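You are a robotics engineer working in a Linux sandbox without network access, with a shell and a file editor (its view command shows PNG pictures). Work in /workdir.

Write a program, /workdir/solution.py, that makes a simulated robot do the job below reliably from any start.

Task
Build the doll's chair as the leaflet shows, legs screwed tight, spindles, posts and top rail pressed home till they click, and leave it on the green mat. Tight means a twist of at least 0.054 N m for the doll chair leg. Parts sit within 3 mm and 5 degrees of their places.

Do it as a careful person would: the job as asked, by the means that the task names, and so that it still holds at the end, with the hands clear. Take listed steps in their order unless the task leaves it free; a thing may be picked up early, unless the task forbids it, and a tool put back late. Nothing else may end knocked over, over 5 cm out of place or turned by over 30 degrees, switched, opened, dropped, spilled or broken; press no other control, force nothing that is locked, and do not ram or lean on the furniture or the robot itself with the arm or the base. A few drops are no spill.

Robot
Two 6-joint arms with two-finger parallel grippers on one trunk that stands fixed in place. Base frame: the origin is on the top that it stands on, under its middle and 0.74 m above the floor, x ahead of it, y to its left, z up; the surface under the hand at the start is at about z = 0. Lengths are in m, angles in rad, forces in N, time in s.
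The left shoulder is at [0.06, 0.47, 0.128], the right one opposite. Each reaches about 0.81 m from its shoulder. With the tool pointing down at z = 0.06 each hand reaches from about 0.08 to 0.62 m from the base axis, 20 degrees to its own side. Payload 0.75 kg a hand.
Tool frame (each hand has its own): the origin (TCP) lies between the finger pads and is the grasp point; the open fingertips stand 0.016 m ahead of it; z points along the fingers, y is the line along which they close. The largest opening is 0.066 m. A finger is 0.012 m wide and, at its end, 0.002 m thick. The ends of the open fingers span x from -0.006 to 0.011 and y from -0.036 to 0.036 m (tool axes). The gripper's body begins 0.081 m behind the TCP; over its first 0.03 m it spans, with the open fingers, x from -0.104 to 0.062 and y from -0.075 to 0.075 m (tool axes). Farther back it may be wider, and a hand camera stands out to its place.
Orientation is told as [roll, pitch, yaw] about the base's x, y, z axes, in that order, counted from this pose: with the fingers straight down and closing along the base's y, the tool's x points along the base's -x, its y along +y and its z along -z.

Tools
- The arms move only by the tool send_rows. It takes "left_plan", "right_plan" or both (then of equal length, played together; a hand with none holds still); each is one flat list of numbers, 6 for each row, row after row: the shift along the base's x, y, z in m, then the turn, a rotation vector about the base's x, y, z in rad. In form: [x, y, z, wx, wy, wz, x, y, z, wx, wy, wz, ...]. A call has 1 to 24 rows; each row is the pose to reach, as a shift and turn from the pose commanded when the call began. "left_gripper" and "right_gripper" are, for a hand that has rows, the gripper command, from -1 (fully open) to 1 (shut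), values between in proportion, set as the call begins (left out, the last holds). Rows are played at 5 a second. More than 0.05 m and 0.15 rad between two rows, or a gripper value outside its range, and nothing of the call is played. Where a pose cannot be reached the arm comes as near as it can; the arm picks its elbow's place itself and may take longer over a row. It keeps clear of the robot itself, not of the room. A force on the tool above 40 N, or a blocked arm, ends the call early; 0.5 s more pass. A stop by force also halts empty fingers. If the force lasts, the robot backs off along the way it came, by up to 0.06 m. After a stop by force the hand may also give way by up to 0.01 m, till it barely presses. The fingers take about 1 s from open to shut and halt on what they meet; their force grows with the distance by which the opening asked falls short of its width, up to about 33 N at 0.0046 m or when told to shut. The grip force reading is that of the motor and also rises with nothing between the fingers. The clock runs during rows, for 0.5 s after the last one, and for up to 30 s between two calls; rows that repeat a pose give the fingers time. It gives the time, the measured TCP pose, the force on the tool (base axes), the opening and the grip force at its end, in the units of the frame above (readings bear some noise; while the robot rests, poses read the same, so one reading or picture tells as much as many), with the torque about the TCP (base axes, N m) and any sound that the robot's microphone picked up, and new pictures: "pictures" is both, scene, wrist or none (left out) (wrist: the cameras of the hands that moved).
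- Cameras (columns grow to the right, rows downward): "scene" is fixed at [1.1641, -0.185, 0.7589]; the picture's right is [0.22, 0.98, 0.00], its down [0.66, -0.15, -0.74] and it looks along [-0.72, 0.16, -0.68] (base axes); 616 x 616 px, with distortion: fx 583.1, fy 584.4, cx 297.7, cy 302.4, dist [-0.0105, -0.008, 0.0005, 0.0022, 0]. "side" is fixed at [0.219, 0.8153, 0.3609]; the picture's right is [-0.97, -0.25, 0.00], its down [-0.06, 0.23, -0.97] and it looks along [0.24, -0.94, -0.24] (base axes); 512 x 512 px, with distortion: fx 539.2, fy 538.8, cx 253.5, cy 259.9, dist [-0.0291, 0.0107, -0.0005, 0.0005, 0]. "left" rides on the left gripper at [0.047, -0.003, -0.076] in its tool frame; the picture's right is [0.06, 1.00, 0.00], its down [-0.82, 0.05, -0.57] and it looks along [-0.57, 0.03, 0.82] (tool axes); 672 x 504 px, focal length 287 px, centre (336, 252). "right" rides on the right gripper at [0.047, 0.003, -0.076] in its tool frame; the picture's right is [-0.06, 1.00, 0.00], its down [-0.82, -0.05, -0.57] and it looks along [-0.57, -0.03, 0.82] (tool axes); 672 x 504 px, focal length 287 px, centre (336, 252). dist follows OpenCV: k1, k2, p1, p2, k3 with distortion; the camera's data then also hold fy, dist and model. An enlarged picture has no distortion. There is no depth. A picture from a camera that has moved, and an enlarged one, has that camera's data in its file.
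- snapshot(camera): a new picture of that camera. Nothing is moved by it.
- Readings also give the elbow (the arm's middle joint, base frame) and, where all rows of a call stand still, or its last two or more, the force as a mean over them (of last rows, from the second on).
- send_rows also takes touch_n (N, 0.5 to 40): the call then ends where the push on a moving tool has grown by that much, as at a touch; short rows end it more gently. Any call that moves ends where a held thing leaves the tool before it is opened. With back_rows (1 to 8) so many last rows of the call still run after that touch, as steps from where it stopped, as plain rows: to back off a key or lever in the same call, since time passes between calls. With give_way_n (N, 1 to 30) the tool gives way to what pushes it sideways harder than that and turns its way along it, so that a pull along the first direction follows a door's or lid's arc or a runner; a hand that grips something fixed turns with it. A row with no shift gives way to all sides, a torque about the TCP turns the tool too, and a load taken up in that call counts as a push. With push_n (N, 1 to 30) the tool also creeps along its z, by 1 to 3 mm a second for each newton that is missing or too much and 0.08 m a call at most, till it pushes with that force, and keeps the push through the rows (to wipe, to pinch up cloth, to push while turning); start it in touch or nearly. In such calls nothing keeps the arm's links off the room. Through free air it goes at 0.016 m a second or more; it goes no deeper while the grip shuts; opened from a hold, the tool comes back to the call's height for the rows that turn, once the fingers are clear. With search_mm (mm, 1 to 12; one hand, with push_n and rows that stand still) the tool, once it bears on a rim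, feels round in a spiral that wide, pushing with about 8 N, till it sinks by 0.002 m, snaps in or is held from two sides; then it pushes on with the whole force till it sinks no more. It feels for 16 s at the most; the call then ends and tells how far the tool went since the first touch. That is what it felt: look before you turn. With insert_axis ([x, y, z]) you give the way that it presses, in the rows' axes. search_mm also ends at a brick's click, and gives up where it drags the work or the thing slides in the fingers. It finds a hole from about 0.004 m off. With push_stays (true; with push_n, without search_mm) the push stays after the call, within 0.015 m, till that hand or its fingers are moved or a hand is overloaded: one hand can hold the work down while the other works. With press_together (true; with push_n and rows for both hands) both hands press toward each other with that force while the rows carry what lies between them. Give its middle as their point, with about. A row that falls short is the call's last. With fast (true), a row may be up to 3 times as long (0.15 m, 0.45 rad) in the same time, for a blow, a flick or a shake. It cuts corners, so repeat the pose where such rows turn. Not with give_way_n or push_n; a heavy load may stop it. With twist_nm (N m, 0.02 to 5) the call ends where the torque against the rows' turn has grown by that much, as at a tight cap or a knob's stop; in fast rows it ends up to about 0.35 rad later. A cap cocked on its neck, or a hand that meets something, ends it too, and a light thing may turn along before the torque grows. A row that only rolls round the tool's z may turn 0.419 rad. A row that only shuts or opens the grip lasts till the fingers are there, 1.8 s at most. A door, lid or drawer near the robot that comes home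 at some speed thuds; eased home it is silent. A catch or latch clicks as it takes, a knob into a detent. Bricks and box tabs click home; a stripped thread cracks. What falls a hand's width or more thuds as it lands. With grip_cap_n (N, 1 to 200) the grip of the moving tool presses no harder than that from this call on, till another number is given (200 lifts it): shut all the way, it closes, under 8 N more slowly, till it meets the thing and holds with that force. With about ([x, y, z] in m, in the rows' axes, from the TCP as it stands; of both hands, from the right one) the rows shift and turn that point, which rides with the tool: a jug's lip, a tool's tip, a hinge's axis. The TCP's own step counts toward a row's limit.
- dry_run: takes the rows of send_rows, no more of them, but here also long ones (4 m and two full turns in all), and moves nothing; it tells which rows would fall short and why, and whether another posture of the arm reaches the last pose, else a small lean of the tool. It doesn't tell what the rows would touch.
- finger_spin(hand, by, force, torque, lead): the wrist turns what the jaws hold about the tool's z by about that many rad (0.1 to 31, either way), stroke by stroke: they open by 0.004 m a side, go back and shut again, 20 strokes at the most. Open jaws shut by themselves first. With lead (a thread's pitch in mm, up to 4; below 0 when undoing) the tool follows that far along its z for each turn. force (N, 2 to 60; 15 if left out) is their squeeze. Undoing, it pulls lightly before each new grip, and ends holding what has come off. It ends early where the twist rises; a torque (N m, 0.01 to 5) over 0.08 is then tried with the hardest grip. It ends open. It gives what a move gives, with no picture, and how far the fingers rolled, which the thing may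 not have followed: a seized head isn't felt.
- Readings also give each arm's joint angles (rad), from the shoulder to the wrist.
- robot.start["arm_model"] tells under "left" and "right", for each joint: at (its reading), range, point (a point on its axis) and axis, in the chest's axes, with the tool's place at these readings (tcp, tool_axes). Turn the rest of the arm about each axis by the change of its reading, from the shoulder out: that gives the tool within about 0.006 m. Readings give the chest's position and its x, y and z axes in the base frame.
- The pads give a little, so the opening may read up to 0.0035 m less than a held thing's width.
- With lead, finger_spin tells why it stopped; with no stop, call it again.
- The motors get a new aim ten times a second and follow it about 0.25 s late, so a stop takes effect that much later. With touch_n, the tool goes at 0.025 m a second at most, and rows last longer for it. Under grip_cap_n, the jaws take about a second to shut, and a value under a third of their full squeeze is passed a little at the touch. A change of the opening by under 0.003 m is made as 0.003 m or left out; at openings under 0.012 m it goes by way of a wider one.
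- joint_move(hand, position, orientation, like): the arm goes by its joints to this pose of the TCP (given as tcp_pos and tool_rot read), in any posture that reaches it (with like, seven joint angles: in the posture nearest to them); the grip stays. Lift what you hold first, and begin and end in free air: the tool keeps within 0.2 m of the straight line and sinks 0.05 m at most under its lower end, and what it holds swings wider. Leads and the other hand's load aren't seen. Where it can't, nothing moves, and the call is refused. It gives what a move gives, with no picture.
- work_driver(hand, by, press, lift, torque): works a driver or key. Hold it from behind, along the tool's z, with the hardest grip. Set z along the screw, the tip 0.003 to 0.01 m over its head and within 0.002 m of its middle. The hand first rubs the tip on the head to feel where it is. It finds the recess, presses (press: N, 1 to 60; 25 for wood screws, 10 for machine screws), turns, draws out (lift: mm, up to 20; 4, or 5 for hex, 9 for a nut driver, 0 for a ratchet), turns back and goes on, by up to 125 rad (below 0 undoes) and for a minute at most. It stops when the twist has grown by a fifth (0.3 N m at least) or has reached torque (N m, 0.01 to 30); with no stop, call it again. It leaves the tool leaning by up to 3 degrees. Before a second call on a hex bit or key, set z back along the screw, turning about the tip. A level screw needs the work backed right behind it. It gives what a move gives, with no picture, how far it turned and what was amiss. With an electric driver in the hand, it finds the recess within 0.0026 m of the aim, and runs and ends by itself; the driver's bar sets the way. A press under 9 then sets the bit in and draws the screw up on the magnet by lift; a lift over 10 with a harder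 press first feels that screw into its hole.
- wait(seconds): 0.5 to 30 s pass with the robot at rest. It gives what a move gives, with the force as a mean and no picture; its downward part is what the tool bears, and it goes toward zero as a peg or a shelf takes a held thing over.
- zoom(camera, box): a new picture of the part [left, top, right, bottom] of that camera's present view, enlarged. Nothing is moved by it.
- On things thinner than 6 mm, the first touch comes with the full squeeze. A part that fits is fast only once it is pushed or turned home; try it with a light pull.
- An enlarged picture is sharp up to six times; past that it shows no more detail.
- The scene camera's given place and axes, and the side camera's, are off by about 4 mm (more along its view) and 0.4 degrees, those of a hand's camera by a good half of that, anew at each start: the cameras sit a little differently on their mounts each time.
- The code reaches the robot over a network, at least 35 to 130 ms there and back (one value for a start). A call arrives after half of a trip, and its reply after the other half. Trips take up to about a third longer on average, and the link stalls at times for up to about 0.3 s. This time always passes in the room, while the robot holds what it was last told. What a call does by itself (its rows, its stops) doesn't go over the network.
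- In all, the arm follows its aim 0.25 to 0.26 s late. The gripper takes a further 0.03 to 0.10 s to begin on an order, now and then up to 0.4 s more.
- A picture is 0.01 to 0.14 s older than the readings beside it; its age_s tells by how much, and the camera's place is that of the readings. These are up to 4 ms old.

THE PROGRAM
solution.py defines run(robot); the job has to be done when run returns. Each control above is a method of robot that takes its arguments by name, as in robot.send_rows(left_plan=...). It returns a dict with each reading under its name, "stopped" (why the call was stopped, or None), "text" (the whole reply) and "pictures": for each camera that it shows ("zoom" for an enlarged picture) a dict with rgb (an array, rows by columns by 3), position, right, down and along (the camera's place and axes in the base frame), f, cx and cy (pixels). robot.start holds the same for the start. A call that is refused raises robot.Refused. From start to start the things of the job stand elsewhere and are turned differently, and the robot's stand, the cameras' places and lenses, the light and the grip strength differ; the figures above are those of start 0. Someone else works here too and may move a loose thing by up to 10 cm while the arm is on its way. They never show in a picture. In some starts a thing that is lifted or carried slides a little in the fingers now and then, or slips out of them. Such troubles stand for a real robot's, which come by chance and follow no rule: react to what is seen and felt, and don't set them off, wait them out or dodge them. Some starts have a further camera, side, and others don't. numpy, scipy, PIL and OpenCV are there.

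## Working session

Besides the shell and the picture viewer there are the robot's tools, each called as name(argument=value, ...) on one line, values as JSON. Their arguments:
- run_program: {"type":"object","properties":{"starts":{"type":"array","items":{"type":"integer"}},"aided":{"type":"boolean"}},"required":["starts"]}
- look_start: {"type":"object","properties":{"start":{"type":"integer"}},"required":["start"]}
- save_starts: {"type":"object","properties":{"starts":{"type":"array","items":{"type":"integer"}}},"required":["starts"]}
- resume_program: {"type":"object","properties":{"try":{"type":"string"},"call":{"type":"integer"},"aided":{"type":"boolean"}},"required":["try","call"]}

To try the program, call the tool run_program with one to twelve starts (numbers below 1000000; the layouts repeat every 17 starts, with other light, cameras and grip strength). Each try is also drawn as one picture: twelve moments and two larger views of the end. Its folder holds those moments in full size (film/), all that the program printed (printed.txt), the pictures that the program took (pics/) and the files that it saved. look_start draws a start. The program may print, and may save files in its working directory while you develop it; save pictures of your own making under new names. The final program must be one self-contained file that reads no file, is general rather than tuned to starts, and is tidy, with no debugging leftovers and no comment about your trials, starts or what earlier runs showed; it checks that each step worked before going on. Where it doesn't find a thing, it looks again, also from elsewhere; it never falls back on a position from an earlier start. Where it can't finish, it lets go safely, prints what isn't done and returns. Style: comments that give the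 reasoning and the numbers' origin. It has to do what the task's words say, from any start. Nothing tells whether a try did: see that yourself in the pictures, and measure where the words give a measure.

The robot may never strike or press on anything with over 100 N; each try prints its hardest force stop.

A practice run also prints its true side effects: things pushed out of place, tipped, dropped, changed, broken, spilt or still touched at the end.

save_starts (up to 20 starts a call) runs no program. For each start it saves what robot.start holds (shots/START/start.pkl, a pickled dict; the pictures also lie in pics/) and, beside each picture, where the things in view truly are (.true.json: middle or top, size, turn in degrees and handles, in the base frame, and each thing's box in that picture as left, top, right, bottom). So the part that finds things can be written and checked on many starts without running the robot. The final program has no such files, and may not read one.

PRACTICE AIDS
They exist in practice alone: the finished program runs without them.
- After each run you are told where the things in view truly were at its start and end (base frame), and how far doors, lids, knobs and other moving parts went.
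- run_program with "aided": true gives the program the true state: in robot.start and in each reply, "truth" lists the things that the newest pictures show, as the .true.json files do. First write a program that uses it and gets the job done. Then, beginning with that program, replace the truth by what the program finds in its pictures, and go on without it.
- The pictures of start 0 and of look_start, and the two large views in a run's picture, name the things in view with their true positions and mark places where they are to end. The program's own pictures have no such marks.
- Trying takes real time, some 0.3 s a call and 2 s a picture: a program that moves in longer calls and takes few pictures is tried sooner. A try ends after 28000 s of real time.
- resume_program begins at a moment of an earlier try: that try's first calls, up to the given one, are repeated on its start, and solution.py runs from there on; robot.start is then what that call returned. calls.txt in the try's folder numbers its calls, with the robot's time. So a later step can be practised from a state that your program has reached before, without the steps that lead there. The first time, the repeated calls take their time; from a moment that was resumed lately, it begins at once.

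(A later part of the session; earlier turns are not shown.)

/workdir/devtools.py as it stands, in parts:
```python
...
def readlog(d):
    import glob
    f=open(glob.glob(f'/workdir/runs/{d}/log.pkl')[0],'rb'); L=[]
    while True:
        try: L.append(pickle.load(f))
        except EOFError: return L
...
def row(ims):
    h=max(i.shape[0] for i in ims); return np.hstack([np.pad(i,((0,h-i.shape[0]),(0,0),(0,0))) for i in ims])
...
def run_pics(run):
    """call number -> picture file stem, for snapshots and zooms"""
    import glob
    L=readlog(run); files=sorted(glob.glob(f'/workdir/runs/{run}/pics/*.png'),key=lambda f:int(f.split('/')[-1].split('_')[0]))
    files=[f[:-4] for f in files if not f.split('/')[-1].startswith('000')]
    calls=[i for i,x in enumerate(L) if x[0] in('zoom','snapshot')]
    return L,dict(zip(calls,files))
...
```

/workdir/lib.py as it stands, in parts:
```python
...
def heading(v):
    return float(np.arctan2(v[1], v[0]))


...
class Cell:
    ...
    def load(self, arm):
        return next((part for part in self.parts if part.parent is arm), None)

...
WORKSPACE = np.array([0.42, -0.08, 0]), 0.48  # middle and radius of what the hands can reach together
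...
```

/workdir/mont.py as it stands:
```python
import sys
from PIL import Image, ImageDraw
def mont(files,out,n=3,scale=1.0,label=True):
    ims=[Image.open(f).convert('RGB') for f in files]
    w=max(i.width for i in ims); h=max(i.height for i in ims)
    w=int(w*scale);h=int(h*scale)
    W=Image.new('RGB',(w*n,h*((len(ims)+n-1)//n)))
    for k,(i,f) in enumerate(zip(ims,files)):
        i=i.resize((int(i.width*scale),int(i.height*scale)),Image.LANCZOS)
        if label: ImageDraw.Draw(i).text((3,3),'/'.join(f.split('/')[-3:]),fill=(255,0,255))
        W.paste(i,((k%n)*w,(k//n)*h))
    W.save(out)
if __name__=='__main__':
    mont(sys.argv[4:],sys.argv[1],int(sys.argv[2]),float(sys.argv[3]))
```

run_program(starts=[34,35,36,37,38,39,40,42,1000,1001,1003,1005], aided=true)

```text
start 34: the program ran to its end; ended at 1791 s after 1247 calls; force stops 0; side effects: none; picture: runs/042_start34/film.png
truly, at the start (base frame, m): green mat top [0.434, -0.086, 0.005], turned 139.0 degrees; doll chair seat middle [0.434, -0.086, 0.016], turned 139.0 degrees; doll chair leg middle [0.743, -0.251, 0.074], turned 139.0 degrees; doll chair leg middle [0.675, -0.192, 0.074], turned 139.0 degrees; doll chair leg middle [0.694, -0.308, 0.074], turned 139.0 degrees; doll chair leg middle [0.626, -0.249, 0.074], turned 139.0 degrees; corner post middle [0.261, 0.074, 0.069], turned 145.0 degrees; thin spindle middle [0.325, 0.139, 0.069], turned 145.0 degrees; thin spindle middle [0.284, 0.167, 0.069], turned 145.0 degrees; thin spindle middle [0.212, 0.108, 0.069], turned 145.0 degrees; thin spindle middle [0.243, 0.196, 0.069], turned 145.0 degrees; thin spindle middle [0.202, 0.225, 0.069], turned 145.0 degrees; corner post middle [0.163, 0.142, 0.069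], turned 145.0 degrees; top rail middle [0.602, -0.345, 0.021], turned 139.0 degrees; leaflet middle [0.189, -0.297, 0.133], turned 144.0 degrees; spindle tray middle [0.223, 0.124, 0.008], turned 145.0 degrees
truly, at the end (base frame, m): doll chair seat middle [0.42, -0.068, 0.141], turned 25.0 degrees; doll chair leg middle [0.493, -0.086, 0.071], turned 5.0 degrees; doll chair leg middle [0.45, -0.01, 0.071], turned 26.0 degrees; doll chair leg middle [0.356, -0.054, 0.071], turned -75.0 degrees; doll chair leg middle [0.389, -0.136, 0.071], turned 26.0 degrees; corner post middle [0.463, -0.008, 0.205], turned 175.0 degrees; thin spindle middle [0.397, -0.018, 0.205], turned 148.0 degrees; thin spindle middle [0.379, -0.029, 0.205], turned 146.0 degrees; thin spindle middle [0.438, -0.007, 0.205], turned -174.0 degrees; thin spindle middle [0.362, -0.044, 0.205], turned 152.0 degrees; thin spindle middle [0.417, -0.011, 0.205], turned 167.0 degrees; corner post middle [0.347, -0.063, 0.205], turned -84.0 degrees; top rail middle [0.402, -0.029, 0.273], turned 26.0 degrees; leaflet middle [0.189, -0.297, 0.133], turned 144.0 degrees; leg tray middle [0.62, -0.297, 0.008], turned 139.0 degrees
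The chair is built and stands on the mat.

start 35: the program ran to its end; ended at 1827 s after 1312 calls; force stops 0; side effects: none; picture: runs/042_start35/film.png
truly, at the start (base frame, m): green mat top [0.386, -0.073, 0.005], turned -130.0 degrees; doll chair seat middle [0.386, -0.073, 0.016], turned -130.0 degrees; doll chair leg middle [0.732, -0.221, 0.074], turned 150.0 degrees; doll chair leg middle [0.654, -0.175, 0.074], turned 150.0 degrees; doll chair leg middle [0.694, -0.285, 0.074], turned 150.0 degrees; doll chair leg middle [0.616, -0.24, 0.074], turned 150.0 degrees; corner post middle [0.235, 0.073, 0.069], turned 129.0 degrees; thin spindle middle [0.315, 0.117, 0.069], turned 129.0 degrees; thin spindle middle [0.283, 0.156, 0.069], turned 129.0 degrees; thin spindle middle [0.197, 0.12, 0.069], turned 129.0 degrees; thin spindle middle [0.252, 0.195, 0.069], turned 129.0 degrees; thin spindle middle [0.221, 0.235, 0.069], turned 129.0 degrees; corner post middle [0.16, 0.167, 0.069], turned 129.0 degrees; top rail middle [0.61, -0.339, 0.021], turned 150.0 degrees; leaflet middle [0.174, -0.245, 0.133], turned 136.0 degrees; spindle tray middle [0.213, 0.132, 0.008], turned 129.0 degrees
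truly, at the end (base frame, m): green mat top [0.385, -0.074, 0.005], turned -130.0 degrees; doll chair seat middle [0.374, -0.055, 0.141], turned 33.0 degrees; doll chair leg middle [0.351, -0.126, 0.071], turned 39.0 degrees; doll chair leg middle [0.308, -0.049, 0.071], turned -78.0 degrees; doll chair leg middle [0.396, 0.007, 0.071], turned 29.0 degrees; doll chair leg middle [0.449, -0.063, 0.071], turned 33.0 degrees; corner post middle [0.408, 0.01, 0.205], turned 163.0 degrees; thin spindle middle [0.344, -0.009, 0.205], turned 124.0 degrees; thin spindle middle [0.313, -0.038, 0.205], turned 124.0 degrees; thin spindle middle [0.384, 0.007, 0.205], turned 146.0 degrees; thin spindle middle [0.363, 0.001, 0.205], turned 132.0 degrees; thin spindle middle [0.327, -0.022, 0.205], turned 131.0 degrees; corner post middle [0.3, -0.059, 0.205], turned -115.0 degrees; top rail middle [0.35, -0.018, 0.273], turned 32.0 degrees; leaflet middle [0.174, -0.245, 0.133], turned 136.0 degrees; leg tray middle [0.617, -0.283, 0.008], turned 150.0 degrees
The chair is built and stands on the mat.

start 36: the simulator could not run this start; take another

start 37: the program ran to its end; ended at 2352 s after 1479 calls; force stops 0; side effects: none; picture: runs/042_start37/film.png
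truly, at the start (base frame, m): green mat top [0.435, -0.071, 0.005], turned -62.0 degrees; doll chair seat middle [0.435, -0.071, 0.016], turned -62.0 degrees; doll chair leg middle [0.753, -0.268, 0.074], turned 136.0 degrees; doll chair leg middle [0.688, -0.205, 0.074], turned 136.0 degrees; doll chair leg middle [0.701, -0.322, 0.074], turned 136.0 degrees; doll chair leg middle [0.636, -0.259, 0.074], turned 136.0 degrees; corner post middle [0.247, 0.079, 0.069], turned 128.0 degrees; thin spindle middle [0.328, 0.122, 0.069], turned 128.0 degrees; thin spindle middle [0.297, 0.162, 0.069], turned 128.0 degrees; thin spindle middle [0.211, 0.127, 0.069], turned 128.0 degrees; thin spindle middle [0.267, 0.202, 0.069], turned 128.0 degrees; thin spindle middle [0.236, 0.241, 0.069], turned 128.0 degrees; corner post middle [0.174, 0.175, 0.069], turned 128.0 degrees; top rail middle [0.579, -0.38, 0.021], turned 124.0 degrees; leaflet middle [0.173, -0.244, 0.133], turned 128.0 degrees; green mat middle [0.435, -0.071, 0.003], turned -62.0 degrees
truly, at the end (base frame, m): green mat top [0.431, -0.073, 0.005], turned -62.0 degrees; doll chair seat middle [0.42, -0.052, 0.141], turned 35.0 degrees; doll chair leg middle [0.355, -0.049, 0.071], turned -63.0 degrees; doll chair leg middle [0.4, -0.124, 0.071], turned 75.0 degrees; doll chair leg middle [0.495, -0.058, 0.071], turned 33.0 degrees; doll chair leg middle [0.44, 0.011, 0.071], turned -145.0 degrees; corner post middle [0.452, 0.015, 0.205], turned 164.0 degrees; thin spindle middle [0.428, 0.011, 0.205], turned 136.0 degrees; thin spindle middle [0.389, -0.007, 0.205], turned 138.0 degrees; thin spindle middle [0.408, 0.004, 0.205], turned 137.0 degrees; thin spindle middle [0.359, -0.037, 0.205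], turned 119.0 degrees; thin spindle middle [0.373, -0.02, 0.205], turned 118.0 degrees; corner post middle [0.348, -0.058, 0.205], turned -120.0 degrees; top rail middle [0.761, -0.259, 0.023], turned 77.0 degrees; leg tray middle [0.627, -0.306, 0.008], turned 136.0 degrees; leaflet middle [0.173, -0.244, 0.133], turned 128.0 degrees
While fitting the top rail: the right arm stopped in row 19 (right hand): the held thing left the tool; the commanded pose is now the measured one
While looking how things stand: the rail is not to be seen
While looking how things stand: the rail is not to be seen
While looking how things stand: the rail is not to be seen
While looking how things stand: the rail is not to be seen
While looking how things stand: the rail is not to be seen
While looking how things stand: the rail is not to be seen
Not done: rails to fit: 1; the finished chair was not seen standing on the mat

start 38: the simulator could not run this start; take another

start 39: the program ran to its end; ended at 1754 s after 1235 calls; force stops 0; side effects: none; picture: runs/042_start39/film.png
truly, at the start (base frame, m): green mat top [0.387, -0.087, 0.005], turned 32.0 degrees; doll chair seat middle [0.387, -0.087, 0.016], turned 32.0 degrees; doll chair leg middle [0.719, -0.229, 0.074], turned 131.0 degrees; doll chair leg middle [0.66, -0.161, 0.074], turned 131.0 degrees; doll chair leg middle [0.662, -0.278, 0.074], turned 131.0 degrees; doll chair leg middle [0.603, -0.21, 0.074], turned 131.0 degrees; corner post middle [0.237, 0.078, 0.069], turned 133.0 degrees; thin spindle middle [0.313, 0.128, 0.069], turned 133.0 degrees; thin spindle middle [0.279, 0.165, 0.069], turned 133.0 degrees; thin spindle middle [0.196, 0.122, 0.069], turned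 133.0 degrees; thin spindle middle [0.245, 0.201, 0.069], turned 133.0 degrees; thin spindle middle [0.211, 0.238, 0.069], turned 133.0 degrees; corner post middle [0.155, 0.165, 0.069], turned 133.0 degrees; top rail middle [0.579, -0.316, 0.021], turned 108.0 degrees; leaflet middle [0.166, -0.22, 0.133], turned 135.0 degrees; spindle tray middle [0.211, 0.135, 0.008], turned 133.0 degrees
truly, at the end (base frame, m): green mat top [0.385, -0.089, 0.005], turned 32.0 degrees; doll chair seat middle [0.377, -0.067, 0.141], turned 37.0 degrees; doll chair leg middle [0.394, -0.004, 0.071], turned -115.0 degrees; doll chair leg middle [0.452, -0.07, 0.071], turned 24.0 degrees; doll chair leg middle [0.36, -0.141, 0.071], turned 52.0 degrees; doll chair leg middle [0.311, -0.067, 0.071], turned -42.0 degrees; corner post middle [0.406, 0.0, 0.205], turned 167.0 degrees; thin spindle middle [0.361, -0.013, 0.205], turned 137.0 degrees; thin spindle middle [0.343, -0.024, 0.205], turned 127.0 degrees; thin spindle middle [0.382, -0.005, 0.205], turned 148.0 degrees; thin spindle middle [0.315, -0.056, 0.205], turned 143.0 degrees; thin spindle middle [0.328, -0.038, 0.205], turned 138.0 degrees; corner post middle [0.304, -0.077, 0.205], turned -112.0 degrees; top rail middle [0.35, -0.033, 0.273], turned 38.0 degrees; leg tray middle [0.591, -0.263, 0.008], turned 131.0 degrees; leaflet middle [0.166, -0.22, 0.133], turned 135.0 degrees
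The chair is built and stands on the mat.

start 40: the simulator could not run this start; take another

start 42: the program ran to its end; ended at 360 s after 302 calls; force stops 0; side effects: none; picture: runs/042_start42/film.png
truly, at the start (base frame, m): green mat top [0.462, -0.083, 0.005], turned -46.0 degrees; doll chair seat middle [0.462, -0.083, 0.016], turned -46.0 degrees; doll chair leg middle [0.756, -0.258, 0.074], turned 143.0 degrees; doll chair leg middle [0.684, -0.204, 0.074], turned 143.0 degrees; doll chair leg middle [0.711, -0.318, 0.074], turned 143.0 degrees; doll chair leg middle [0.639, -0.264, 0.074], turned 143.0 degrees; corner post middle [0.23, 0.086, 0.069], turned 129.0 degrees; thin spindle middle [0.309, 0.131, 0.069], turned 129.0 degrees; thin spindle middle [0.278, 0.17, 0.069], turned 129.0 degrees; thin spindle middle [0.192, 0.133, 0.069], turned 129.0 degrees; thin spindle middle [0.247, 0.209, 0.069], turned 129.0 degrees; thin spindle middle [0.216, 0.248, 0.069], turned 129.0 degrees; corner post middle [0.155, 0.18, 0.069], turned 129.0 degrees; top rail middle [0.621, -0.362, 0.021], turned 143.0 degrees; leaflet middle [0.177, -0.286, 0.133], turned 142.0 degrees; spindle tray middle [0.208, 0.146, 0.008], turned 129.0 degrees
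truly, at the end (base frame, m): green mat top [0.462, -0.083, 0.005], turned -46.0 degrees; doll chair seat middle [0.462, -0.083, 0.016], turned -46.0 degrees; doll chair leg middle [0.756, -0.258, 0.074], turned 143.0 degrees; doll chair leg middle [0.684, -0.204, 0.074], turned 143.0 degrees; doll chair leg middle [0.711, -0.318, 0.074], turned 143.0 degrees; doll chair leg middle [0.639, -0.264, 0.074], turned 143.0 degrees; corner post middle [0.23, 0.086, 0.069], turned 129.0 degrees; thin spindle middle [0.309, 0.131, 0.069], turned 129.0 degrees; thin spindle middle [0.278, 0.17, 0.069], turned 129.0 degrees; thin spindle middle [0.192, 0.133, 0.069], turned 129.0 degrees; thin spindle middle [0.247, 0.209, 0.069], turned 129.0 degrees; thin spindle middle [0.216, 0.248, 0.069], turned 129.0 degrees; corner post middle [0.155, 0.18, 0.069], turned 129.0 degrees; top rail middle [0.621, -0.362, 0.021], turned 143.0 degrees; leaflet middle [0.177, -0.286, 0.133], turned 142.0 degrees; leg tray middle [0.669, -0.299, 0.008], turned 143.0 degrees
While finding the parts: the left camera does not see the seat's inserts
While finding the parts: the left camera does not see the seat's inserts
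While finding the parts: the left camera does not see the seat's inserts
While finding the parts: the left camera does not see the seat's inserts
While finding the parts: the tray is not to be seen
While finding the parts: the left camera does not see the seat's inserts
Not done: legs to fit: 4; spindles to fit: 5; posts to fit: 2; rails to fit: 1; the finished chair was not seen standing on the mat

start 1000: the program ran to its end; ended at 635 s after 313 calls; force stops 0; side effects: none; picture: runs/042_start1000/film.png
truly, at the start (base frame, m): green mat top [0.424, -0.069, 0.005], turned 136.0 degrees; doll chair seat middle [0.424, -0.069, 0.016], turned 136.0 degrees; doll chair leg middle [0.71, -0.213, 0.074], turned 144.0 degrees; doll chair leg middle [0.637, -0.161, 0.074], turned 144.0 degrees; doll chair leg middle [0.666, -0.274, 0.074], turned 144.0 degrees; doll chair leg middle [0.593, -0.221, 0.074], turned 144.0 degrees; corner post middle [0.254, 0.081, 0.069], turned 132.0 degrees; thin spindle middle [0.331, 0.131, 0.069], turned 132.0 degrees; thin spindle middle [0.297, 0.168, 0.069], turned 132.0 degrees; thin spindle middle [0.214, 0.125, 0.069], turned 132.0 degrees; thin spindle middle [0.263, 0.204, 0.069], turned 132.0 degrees; thin spindle middle [0.229, 0.241, 0.069], turned 132.0 degrees; corner post middle [0.173, 0.169, 0.069], turned 132.0 degrees; top rail middle [0.583, -0.309, 0.021], turned -25.0 degrees; spindle tray middle [0.229, 0.139, 0.008], turned 132.0 degrees; leaflet middle [0.152, -0.264, 0.133], turned 144.0 degrees
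truly, at the end (base frame, m): green mat top [0.424, -0.069, 0.005], turned 136.0 degrees; doll chair seat middle [0.424, -0.069, 0.016], turned 136.0 degrees; doll chair leg middle [0.71, -0.213, 0.074], turned 144.0 degrees; doll chair leg middle [0.637, -0.161, 0.074], turned 144.0 degrees; doll chair leg middle [0.545, -0.245, 0.033], turned 123.0 degrees; doll chair leg middle [0.515, -0.216, 0.022], turned -106.0 degrees; corner post middle [0.321, 0.072, 0.022], turned -137.0 degrees; thin spindle middle [0.39, 0.146, 0.019], turned -43.0 degrees; thin spindle middle [0.401, 0.14, 0.018], turned -44.0 degrees; thin spindle middle [0.323, 0.231, 0.011], turned -136.0 degrees; thin spindle middle [0.339, 0.092, 0.021], turned 57.0 degrees; thin spindle middle [0.252, 0.144, 0.021], turned -37.0 degrees; corner post middle [0.398, 0.154, 0.031], turned 9.0 degrees; top rail middle [0.392, -0.01, 0.042], turned 48.0 degrees; leaflet middle [0.152, -0.264, 0.133], turned 144.0 degrees; leg tray middle [0.624, -0.256, 0.008], turned 144.0 degrees

start 1001: the simulator could not run this start; take another

start 1003: the program ran to its end; ended at 659 s after 332 calls; force stops 0; side effects: doll spindle2 on the floor; picture: runs/042_start1003/film.png
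truly, at the start (base frame, m): green mat top [0.434, -0.086, 0.005], turned 139.0 degrees; doll chair seat middle [0.434, -0.086, 0.016], turned 139.0 degrees; doll chair leg middle [0.743, -0.251, 0.074], turned 139.0 degrees; doll chair leg middle [0.675, -0.192, 0.074], turned 139.0 degrees; doll chair leg middle [0.694, -0.308, 0.074], turned 139.0 degrees; doll chair leg middle [0.626, -0.249, 0.074], turned 139.0 degrees; corner post middle [0.261, 0.074, 0.069], turned 145.0 degrees; thin spindle middle [0.325, 0.139, 0.069], turned 145.0 degrees; thin spindle middle [0.284, 0.167, 0.069], turned 145.0 degrees; thin spindle middle [0.212, 0.108, 0.069], turned 145.0 degrees; thin spindle middle [0.243, 0.196, 0.069], turned 145.0 degrees; thin spindle middle [0.202, 0.225, 0.069], turned 145.0 degrees; corner post middle [0.163, 0.142, 0.069], turned 145.0 degrees; top rail middle [0.602, -0.345, 0.021], turned 139.0 degrees; leaflet middle [0.189, -0.297, 0.133], turned 144.0 degrees; green mat middle [0.434, -0.086, 0.003], turned 139.0 degrees
truly, at the end (base frame, m): green mat top [0.434, -0.086, 0.005], turned 139.0 degrees; doll chair seat middle [0.434, -0.086, 0.016], turned 139.0 degrees; doll chair leg middle [0.743, -0.251, 0.074], turned 139.0 degrees; doll chair leg middle [0.675, -0.192, 0.074], turned 139.0 degrees; doll chair leg middle [0.606, -0.15, 0.023], turned 48.0 degrees; doll chair leg middle [0.592, -0.222, 0.024], turned 56.0 degrees; corner post middle [0.446, 0.116, 0.007], turned -28.0 degrees; thin spindle middle [0.461, 0.08, 0.007], turned -24.0 degrees; thin spindle middle [0.848, 0.383, -0.735], turned -43.0 degrees; thin spindle middle [0.365, 0.093, 0.006], turned -40.0 degrees; thin spindle middle [0.376, 0.157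, 0.016], turned 170.0 degrees; thin spindle middle [0.317, 0.018, 0.009], turned -34.0 degrees; corner post middle [0.311, 0.059, 0.014], turned -45.0 degrees; top rail middle [0.365, 0.044, 0.017], turned 58.0 degrees; leaflet middle [0.189, -0.297, 0.133], turned 144.0 degrees; leg tray middle [0.653, -0.286, 0.008], turned 139.0 degrees

start 1005: the simulator could not run this start; take another
```

```bash
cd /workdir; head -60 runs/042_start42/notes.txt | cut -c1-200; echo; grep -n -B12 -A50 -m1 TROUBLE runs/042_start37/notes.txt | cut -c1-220
```

```text
[0 0s] == finding the parts
[7 15s] seek leaflet scene [177.4, -285.6, 2478.2] [0.89]
[8 15s] match leaflet scene [177.6, -285.7, 0.0, 0.0, 0.0, 2479.9] [0.83]
[9 15s] seek mat scene [-51.9, 171.6, -2594.2] [0.36]
[10 15s] match mat scene [-51.0, 169.0, 0.0, -0.0, -0.0, -2570.4] [0.2]
[10 15s] seek mat scene [-52.2, 171.4, 543.3] [0.35]
[11 15s] match mat scene [-52.0, 170.4, 0.0, 0.0, 0.0, 563.7] [0.2]
[11 15s] seek mat scene [-56.6, 160.0, -1197.3] [0.34]
[12 15s] match mat scene [-57.3, 162.0, 0.0, 0.0, 0.0, -1212.9] [0.2]
[14 23s] seek mat right [431.9, -54.5, 2366.7] [0.86]
[15 23s] match mat right [431.4, -54.7, 0.0, 0.0, 0.0, 2373.2] [0.62]
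[16 23s] seek seat scene [489.1, -199.1, -2219.8] [0.45]
[17 23s] match seat scene [493.6, -193.2, -5.0, -0.0, -0.0, -2219.5] [0.43]
[17 23s] seek seat scene [484.7, -204.9, 925.7] [0.36]
[18 23s] match seat scene [482.2, -208.2, -5.0, 0.0, 0.0, 922.5] [0.31]
[20 28s] seek seat right [434.2, -73.4, -775.0] [0.72]
[21 28s] match seat right [434.6, -74.0, 0.0, 0.0, -0.0, -817.4] [0.49]
[22 28s] seek tray scene [663.4, -293.7, 2484.7] [0.91]
[23 28s] match tray scene [666.6, -299.8, 0.0, 0.0, 0.0, 2495.1] [0.85]
[24 28s] seek tray scene [207.8, 147.2, 2244.1] [0.85]
[25 28s] match tray scene [207.9, 147.2, 0.0, 0.0, 0.0, 2242.6] [0.81]
[26 28s] seek rail scene [614.9, -372.0, 2510.8] [0.71]
[27 28s] match rail scene [614.1, -371.3, 21.0, 0.0, 0.0, 2495.8] [0.79]
[33 28s] !! TROUBLE the left camera does not see the seat's inserts ['prepare:2285', 'calibrate_arms:1490']
[36 28s] == freeing the hands
[42 47s] == finding the parts
[49 59s] seek leaflet scene [177.4, -285.6, 2478.3] [0.88]
[50 59s] match leaflet scene [-0.0, -0.0, 0.0, 0.0, 0.0, 0.0] [0.83]
[51 59s] seek mat scene [-51.8, 171.9, -2591.6] [0.36]
[52 59s] match mat scene [-483.3, 224.9, 0.0, 0.0, 0.0, 1332.1] [0.2]
[52 59s] seek mat scene [-51.9, 171.5, 549.2] [0.35]
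[53 59s] match mat scene [-483.4, 225.0, 0.0, -0.0, -0.0, -1812.4] [0.2]
[53 59s] seek mat scene [-56.9, 160.1, 1947.4] [0.34]
[54 59s] match mat scene [-489.3, 216.7, 0.0, 0.0, 0.0, -442.4] [0.19]
[56 67s] seek mat right [443.0, -29.8, 771.6] [0.85]
[57 67s] match mat right [12.9, 24.3, 0.0, 0.0, 0.0, -1566.9] [0.48]
[58 67s] seek seat scene [521.9, -155.6, -2222.3] [0.5]
[59 67s] match seat scene [90.1, -78.7, -5.0, 0.0, 0.0, -1402.2] [0.53]
[60 67s] seek tray scene [724.1, -214.2, -646.5] [0.91]
[61 67s] match tray scene [726.8, -220.0, 0.0, 0.0, 0.0, -646.5] [0.85]
[62 67s] seek tray scene [207.8, 147.2, 2244.1] [0.85]
[63 67s] match tray scene [207.9, 147.2, 0.0, 0.0, 0.0, 2242.7] [0.81]
[64 67s] seek rail scene [617.8, -380.7, 2507.5] [0.71]
[65 67s] match rail scene [616.9, -379.8, 15.0, 0.0, 0.0, 2492.2] [0.78]
[66 67s] seek rail scene [614.3, -371.6, 2496.3] [0.79]
[67 67s] match rail scene [-2.8, 8.5, 6.0, 0.0, 0.0, 3.6] [0.79]
[68 67s] match seat scene [-0.0, 0.4, 0.0, 0.0, 0.0, 0.2] [0.53]
[70 67s] match seat scene [-0.0, -0.5, 0.0, -0.0, 0.0, -0.6] [0.53]
[72 67s] match seat scene [-0.0, -0.0, 0.0, 0.0, 0.0, 0.3] [0.52]
[73 67s] !! TROUBLE the left camera does not see the seat's inserts ['prepare:2285', 'calibrate_arms:1490']
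[76 67s] == freeing the hands
[82 88s] == finding the parts
[89 98s] seek leaflet scene [177.3, -285.6, 2479.3] [0.88]
[90 98s] match leaflet scene [-0.0, -0.0, 0.0, 0.0, 0.0, 0.2] [0.83]
[91 98s] seek mat scene [-52.0, 171.6, -2594.7] [0.36]
[92 98s] match mat scene [-496.3, 200.6, 0.0, 0.0, 0.0, 2896.9] [0.21]
[92 98s] seek mat scene [-52.1, 171.5, 545.1] [0.36]
[93 98s] match mat scene [-496.3, 200.6, 0.0, 0.0, 0.0, -245.7] [0.2]
[93 98s] seek mat scene [-57.1, 160.1, -1199.5] [0.35]
[94 98s] match mat scene [-501.9, 192.3, 0.0, -0.0, -0.0, -2017.8] [0.2]

426-[1116 1676s] discs 0 [0.0, 0.0, 0.0]
427-[1116 1676s] back spindle -0.1 [-0.5, -0.6] [0.6  0.7  0.76]
428-[1116 1676s] back spindle -0.1 [-0.1, -0.0] [0.81 0.74 0.69]
429-[1116 1676s] back spindle -0.0 [0.0, -0.1] [0.8  0.37 0.58]
430-[1116 1676s] back spindle -0.0 [-0.0, -0.3] [0.81 0.76 0.67]
431-[1116 1676s] back post -0.1 [0.1, 0.6] [0.72 0.61 0.74]
432-[1116 1676s] back spindle -0.1 [0.1, -0.1] [0.81 0.7  0.72]
433-[1116 1676s] back post 0.4 [1.1, 0.5] [0.68 0.83 0.64]
434-[1118 1681s] match rail scene [0.1, 0.1, 0.0, 0.0, 0.0, 0.5] [0.83]
435-[1118 1681s] fetch rail 0.34
436-[1122 1688s] pick rail [0.8, 0.4, 1.1, -3.6, -1.8, 0.3] [0.72 0.69]
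437-   >> 1132 send_rows ['heard: thud', 'stopped in row 19 (right hand): the held thing left the tool; the commanded pose is now the measured one']
438:[1132 1710s] !! TROUBLE the right arm stopped in row 19 (right hand): the held thing left the tool; the commanded pose is now the measured one ['fit_rail:2258', 'offer:1591', 'travel:1159', 'follow:372', 'command:349
439-[1135 1710s] == freeing the hands
440-[1138 1714s] == looking how things stand
441-[1141 1723s] match seat scene [-0.2, 0.2, 0.0, 0.0, 0.0, 1.4] [0.82]
442-[1142 1723s] match leaflet scene [2.4, -2.5, 0.0, 0.0, 0.0, -12.3] [0.72]
443-[1143 1723s] match mat scene [-3.6, -1.5, 0.0, 0.0, 0.0, 0.3] [0.97]
444-[1146 1723s] seek rail scene [110.0, 391.7, -2603.0] [0.48]
445-[1147 1723s] match rail scene [-473.5, 592.9, -337.7, -250.8, 913.5, 1910.9] [0.19]
446-[1147 1723s] seek rail scene [339.9, 332.8, 2207.3] [0.35]
447-[1148 1723s] match rail scene [-233.7, 537.5, -337.7, 335.7, 739.8, 613.9] [0.12]
448-[1148 1723s] seek rail scene [-7.0, -517.0, 152.3] [0.22]
449-[1149 1723s] match rail scene [-586.6, -315.1, -337.7, 857.7, 105.6, -1315.4] [0.16]
450-[1151 1732s] seek rail right [669.6, 269.4, 1299.2] [0.67]
451-[1152 1732s] match rail right [86.2, 444.2, -337.7, 571.4, 558.6, -87.2] [0.35]
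452-[1152 1732s] seek rail right [682.8, 286.1, 1346.0] [0.64]
453-[1153 1732s] match rail right [100.9, 469.2, -337.7, 572.8, 557.2, -91.9] [0.39]
454-[1153 1732s] seek rail right [35.5, 116.1, 2083.8] [0.34]
455-[1154 1732s] match rail right [-541.5, 325.0, -337.7, 374.0, 716.3, 509.7] [0.23]
456-[1158 1745s] seek rail left [770.1, -248.3, -1890.3] [0.54]
457-[1159 1745s] match rail left [196.3, -45.2, -337.7, -705.8, 880.3, 2645.2] [0.29]
458-[1159 1745s] seek rail left [714.6, -555.9, -997.0] [0.54]
459-[1160 1745s] match rail left [140.2, -350.5, -337.7, 942.2, -458.7, -2373.6] [0.25]
460-[1160 1745s] seek rail left [761.1, -244.5, -1920.2] [0.51]
461-[1161 1745s] match rail left [183.9, -47.3, -331.7, -656.1, 889.6, 2574.3] [0.27]
462-[1165 1760s] seek rail right [776.4, -258.2, -1747.8] [0.76]
463-[1166 1760s] match rail right [203.4, -58.2, -331.7, -724.8, 876.3, 2671.8] [0.47]
464-[1168 1760s] cross [1.4, 1.2, -0.7, -44.1, 62.1, -60.7] [0.47 0.2 ] ([0.761, -0.259, 0.023], 77.0, 90, [0.0, 0.047])
465-[1168 1760s] seek rail right [771.1, -279.3, -1946.3] [0.7]
466-[1169 1760s] match rail right [-1.9, -1.1, 0.7, 44.1, -62.1, 59.7] [0.46]
467-[1171 1760s] cross [2.1, 0.8, -1.4, -35.2, 85.1, -69.0] [0.44 0.2 ] ([0.761, -0.259, 0.023], 77.0, 90, [0.0, 0.047])
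468-[1177 1787s] seek rail right [406.2, -348.5, 1899.6] [0.55]
469-[1178 1787s] match rail right [-374.8, -86.5, -4.6, -91.8, -77.3, -2454.8] [0.43]
470-[1178 1787s] seek rail right [406.1, -348.3, 1897.6] [0.55]
471-[1179 1787s] match rail right [-374.5, -87.0, -4.6, -91.6, -77.5, -2450.9] [0.43]
472-[1179 1787s] seek rail right [413.9, -366.3, 2057.4] [0.52]
473-[1180 1787s] match rail right [-372.0, -93.1, -4.6, -88.4, -78.9, -2396.6] [0.41]
474-[1183 1800s] seek rail left [347.0, -31.7, 1103.4] [0.45]
475-[1184 1800s] match rail left [-435.6, 223.2, 0.4, 135.0, 48.7, 3115.5] [0.4]
476-[1184 1800s] seek rail left [600.4, 70.8, 2710.2] [0.39]
477-[1185 1800s] match rail left [-180.0, 333.2, -4.6, -46.3, -92.4, -1642.8] [0.15]
478-[1186 1807s] !! TROUBLE the rail is not to be seen ['look_round:2328', 'take_stock:1442', 'locate:1398']
479-[1189 1807s] == freeing the hands
480-[1193 1813s] == looking how things stand
481-[1196 1816s] match seat scene [0.0, -0.0, 0.0, 0.0, 0.0, -0.0] [0.82]
482-[1197 1816s] match leaflet scene [0.0, -0.1, 0.0, 0.0, 0.0, 0.1] [0.72]
483-[1198 1816s] match mat scene [-0.1, -0.0, 0.0, 0.0, 0.0, 0.1] [0.97]
484-[1201 1816s] seek rail scene [110.1, 391.6, -2605.7] [0.48]
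485-[1202 1816s] match rail scene [-678.6, 650.2, -4.6, -3.0, -94.4, -777.5] [0.2]
486-[1202 1816s] seek rail scene [339.9, 332.7, 2208.5] [0.35]
487-[1203 1816s] match rail scene [-438.7, 594.9, -4.6, -74.9, -84.5, -2163.4] [0.12]
488-[1203 1816s] seek rail scene [-7.9, -517.4, 152.8] [0.22]
```

```bash
cd /workdir; rm -f view/a.png; python3 mont.py view/a.png 1 0.8 runs/042_start42/k0036_trouble.jpg runs/042_start37/k1135_trouble.jpg runs/042_start37/k1168_cross.jpg; ls runs/042_start42 runs/042_start37 | grep -E 'x[0-9]|trouble' | head -20
```

```text
k1135_trouble.jpg
k1189_trouble.jpg
k1233_trouble.jpg
k1275_trouble.jpg
k1339_trouble.jpg
k1391_trouble.jpg
k1473_trouble.jpg
x1132.pkl
x1186.pkl
x1230.pkl
x1272.pkl
x1336.pkl
x1388.pkl
x1470.pkl
k0036_trouble.jpg
k0076_trouble.jpg
k0117_trouble.jpg
k0157_trouble.jpg
k0250_trouble.jpg
k0294_trouble.jpg
```

View /workdir/view/a.png

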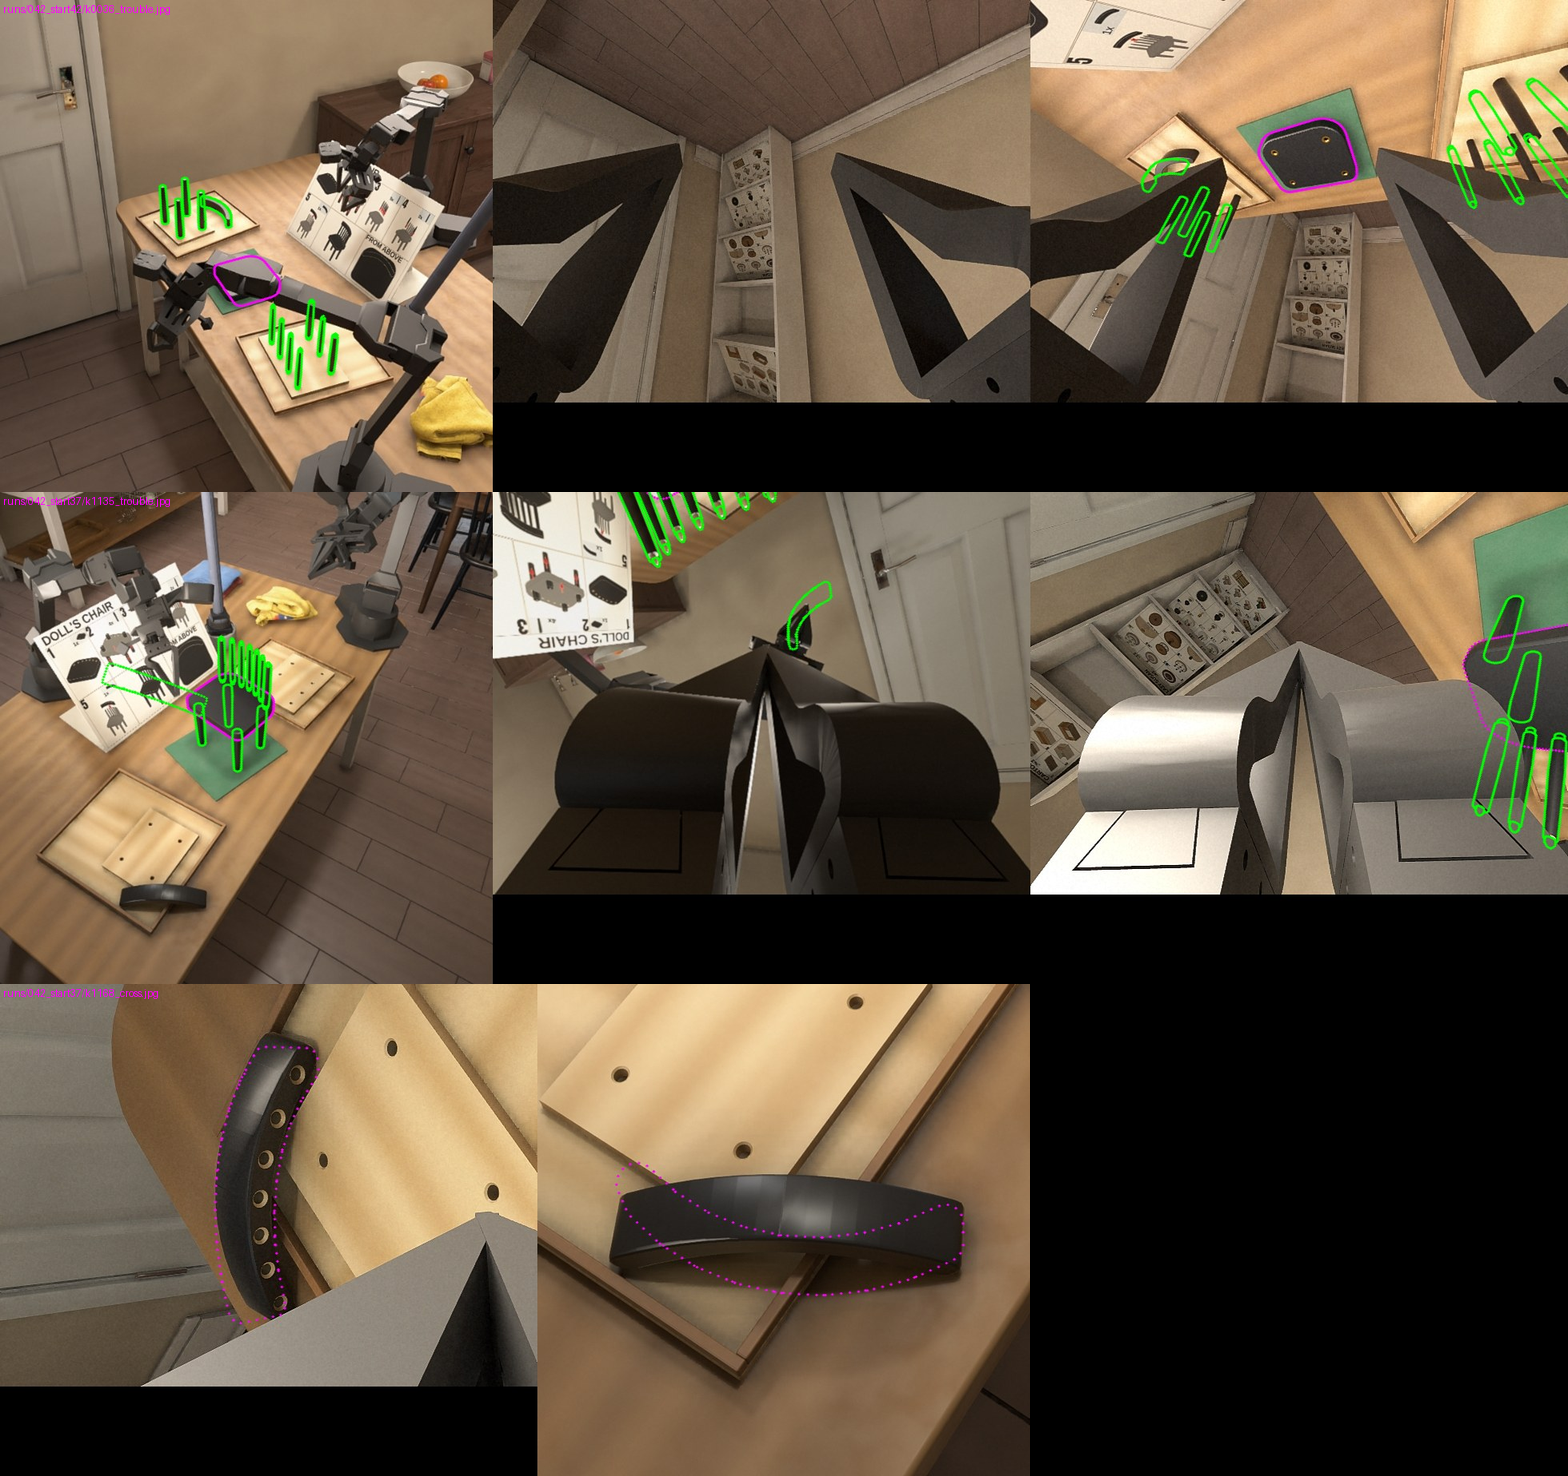

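```bash
cd /workdir; python3 - <<'EOF'
from devtools import *
L=readlog('042_start37')
for i in range(1122,1134):
    n,k,r,_=L[i]; print(i,n,r.get('t'),r.get('right_gripper_width'),r.get('right_grasp_force'),r.get('right_tcp_pos'),r.get('right_tool_rot'),len(k.get('right_plan',[]))//6,k.get('right_gripper'))
import glob,json
P=[]
for f in sorted(glob.glob('runs/04[0-2]_*/log.pkl'))+sorted(glob.glob('runs/036_*/log.pkl')):
    s=pickle.load(open(f,'rb'))[2]; P.append((f.split('/')[1],s['pictures']['scene']['position'],'side' in s['pictures']))
pickle.dump(P,open('view/cams.pkl','wb'))
for n,p,side in sorted(P,key=lambda x:heading(np.array(x[1])-WORKSPACE[0])): print(n[4:],np.round(p,2),round(np.degrees(heading(np.array(p)-WORKSPACE[0]))),side,end=' | ')
EOF
ls runs/042_start1000/film runs/042_start1000/pics | head -30; python3 - <<'EOF'
import pickle,sys
sys.path.insert(0,'/workdir')
from devtools import *
ims=[]
for run in('042_start1000','042_start1003'):
    D=pickle.load(open(f'/workdir/runs/{run}/drops.pkl','rb')); L,P=run_pics(run); print(run,len(D),[d['kind'] for d in D])
    ims.append(row([cv2.resize(cv2.imread(P[i]+'.png'),(640,540)) for i in D[-1]['pics']]))
cv2.imwrite('/workdir/view/a.png',np.vstack(ims))
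EOF
```

```text
1122 zoom None None None None None 0 None
1123 send_rows 1690.8 0.0368 0.0 [0.526, -0.3732, 0.0411] [-0.079, -0.778, 2.049] 9 None
1124 send_rows 1692.0 0.0368 0.1 [0.5258, -0.3717, 0.0397] [-0.077, -0.778, 2.049] 3 None
1125 send_rows 1693.2 0.0368 0.0 [0.5258, -0.3712, 0.0393] [-0.08, -0.785, 2.051] 3 None
1126 send_rows 1694.5 0.0368 0.0 [0.5267, -0.3709, 0.0388] [-0.082, -0.782, 2.049] 3 None
1127 send_rows 1695.7 0.0368 0.1 [0.5266, -0.3716, 0.0411] [-0.082, -0.782, 2.051] 3 None
1128 send_rows 1696.5 0.0368 0.1 [0.5267, -0.3716, 0.0414] [-0.084, -0.782, 2.051] 1 None
1129 send_rows 1698.7 0.0166 33.0 [0.527, -0.3714, 0.0425] [-0.084, -0.782, 2.052] 6 1.0
1130 send_rows 1700.9 0.0166 33.1 [0.5271, -0.3714, 0.0778] [-0.092, -0.78, 2.061] 8 None
1131 send_rows 1705.4 0.0166 33.1 [0.5271, -0.3715, 0.0794] [-0.096, -0.78, 2.063] 0 None
1132 send_rows 1710.2 0.0 26.0 [0.5753, -0.1779, 0.3509] [-0.677, -0.204, 1.744] 24 None
1133 snapshot None None None None None 0 None
start19 [ 1.   -0.48  0.73] -35 True | start2 [ 1.09 -0.41  0.68] -26 True | start16 [ 1.04 -0.32  0.8 ] -22 True | start25 [ 1.22 -0.33  0.67] -18 True | start1000 [ 1.2  -0.31  0.63] -17 True | start12 [ 1.17 -0.26  0.73] -14 True | start14 [ 1.14 -0.25  0.74] -13 True | start35 [ 1.22 -0.25  0.63] -12 True | start1 [ 1.23 -0.25  0.61] -12 True | start37 [ 1.11 -0.19  0.82] -9 True | start39 [ 1.19 -0.2   0.66] -9 True | start28 [ 1.25 -0.18  0.63] -7 True | start5 [ 1.2  -0.17  0.64] -7 True | start1003 [ 0.99 -0.13  0.93] -5 True | start17 [ 1.04 -0.13  0.89] -5 True | start27 [ 1.16 -0.13  0.8 ] -4 True | start24 [ 1.16 -0.13  0.77] -4 True | start8 [ 1.17 -0.13  0.79] -3 True | start31 [ 1.14 -0.12  0.77] -3 True | start22 [ 1.12 -0.1   0.77] -2 True | start15 [ 1.09 -0.09  0.87] -1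 True | start34 [ 1.22 -0.06  0.7 ] 1 True | start6 [1.18 0.05 0.75] 10 True | start18 [0.48 0.73 0.61] 86 True | start29 [0.45 0.61 0.79] 87 True | start42 [0.02 1.25 1.13] 107 True | start26 [-0.23  0.25  0.94] 153 True | runs/042_start1000/film:
00_0s.png
01_25s.png
02_70s.png
03_92s.png
04_141s.png
05_199s.png
06_268s.png
07_357s.png
08_461s.png
09_513s.png
10_575s.png
11_635s.png

runs/042_start1000/pics:
000_left.json
000_left.png
000_right.json
000_right.png
000_scene.json
000_scene.png
000_side.json
000_side.png
009_scene.json
009_scene.png
010_zoom.json
010_zoom.png
011_scene.json
011_scene.png
012_zoom.json
042_start1000 10 ['leg', 'leg', 'spindle', 'spindle', 'spindle', 'spindle', 'spindle', 'post', 'post', 'rail']
042_start1003 10 ['leg', 'leg', 'spindle', 'spindle', 'spindle', 'spindle', 'spindle', 'post', 'post', 'rail']
```

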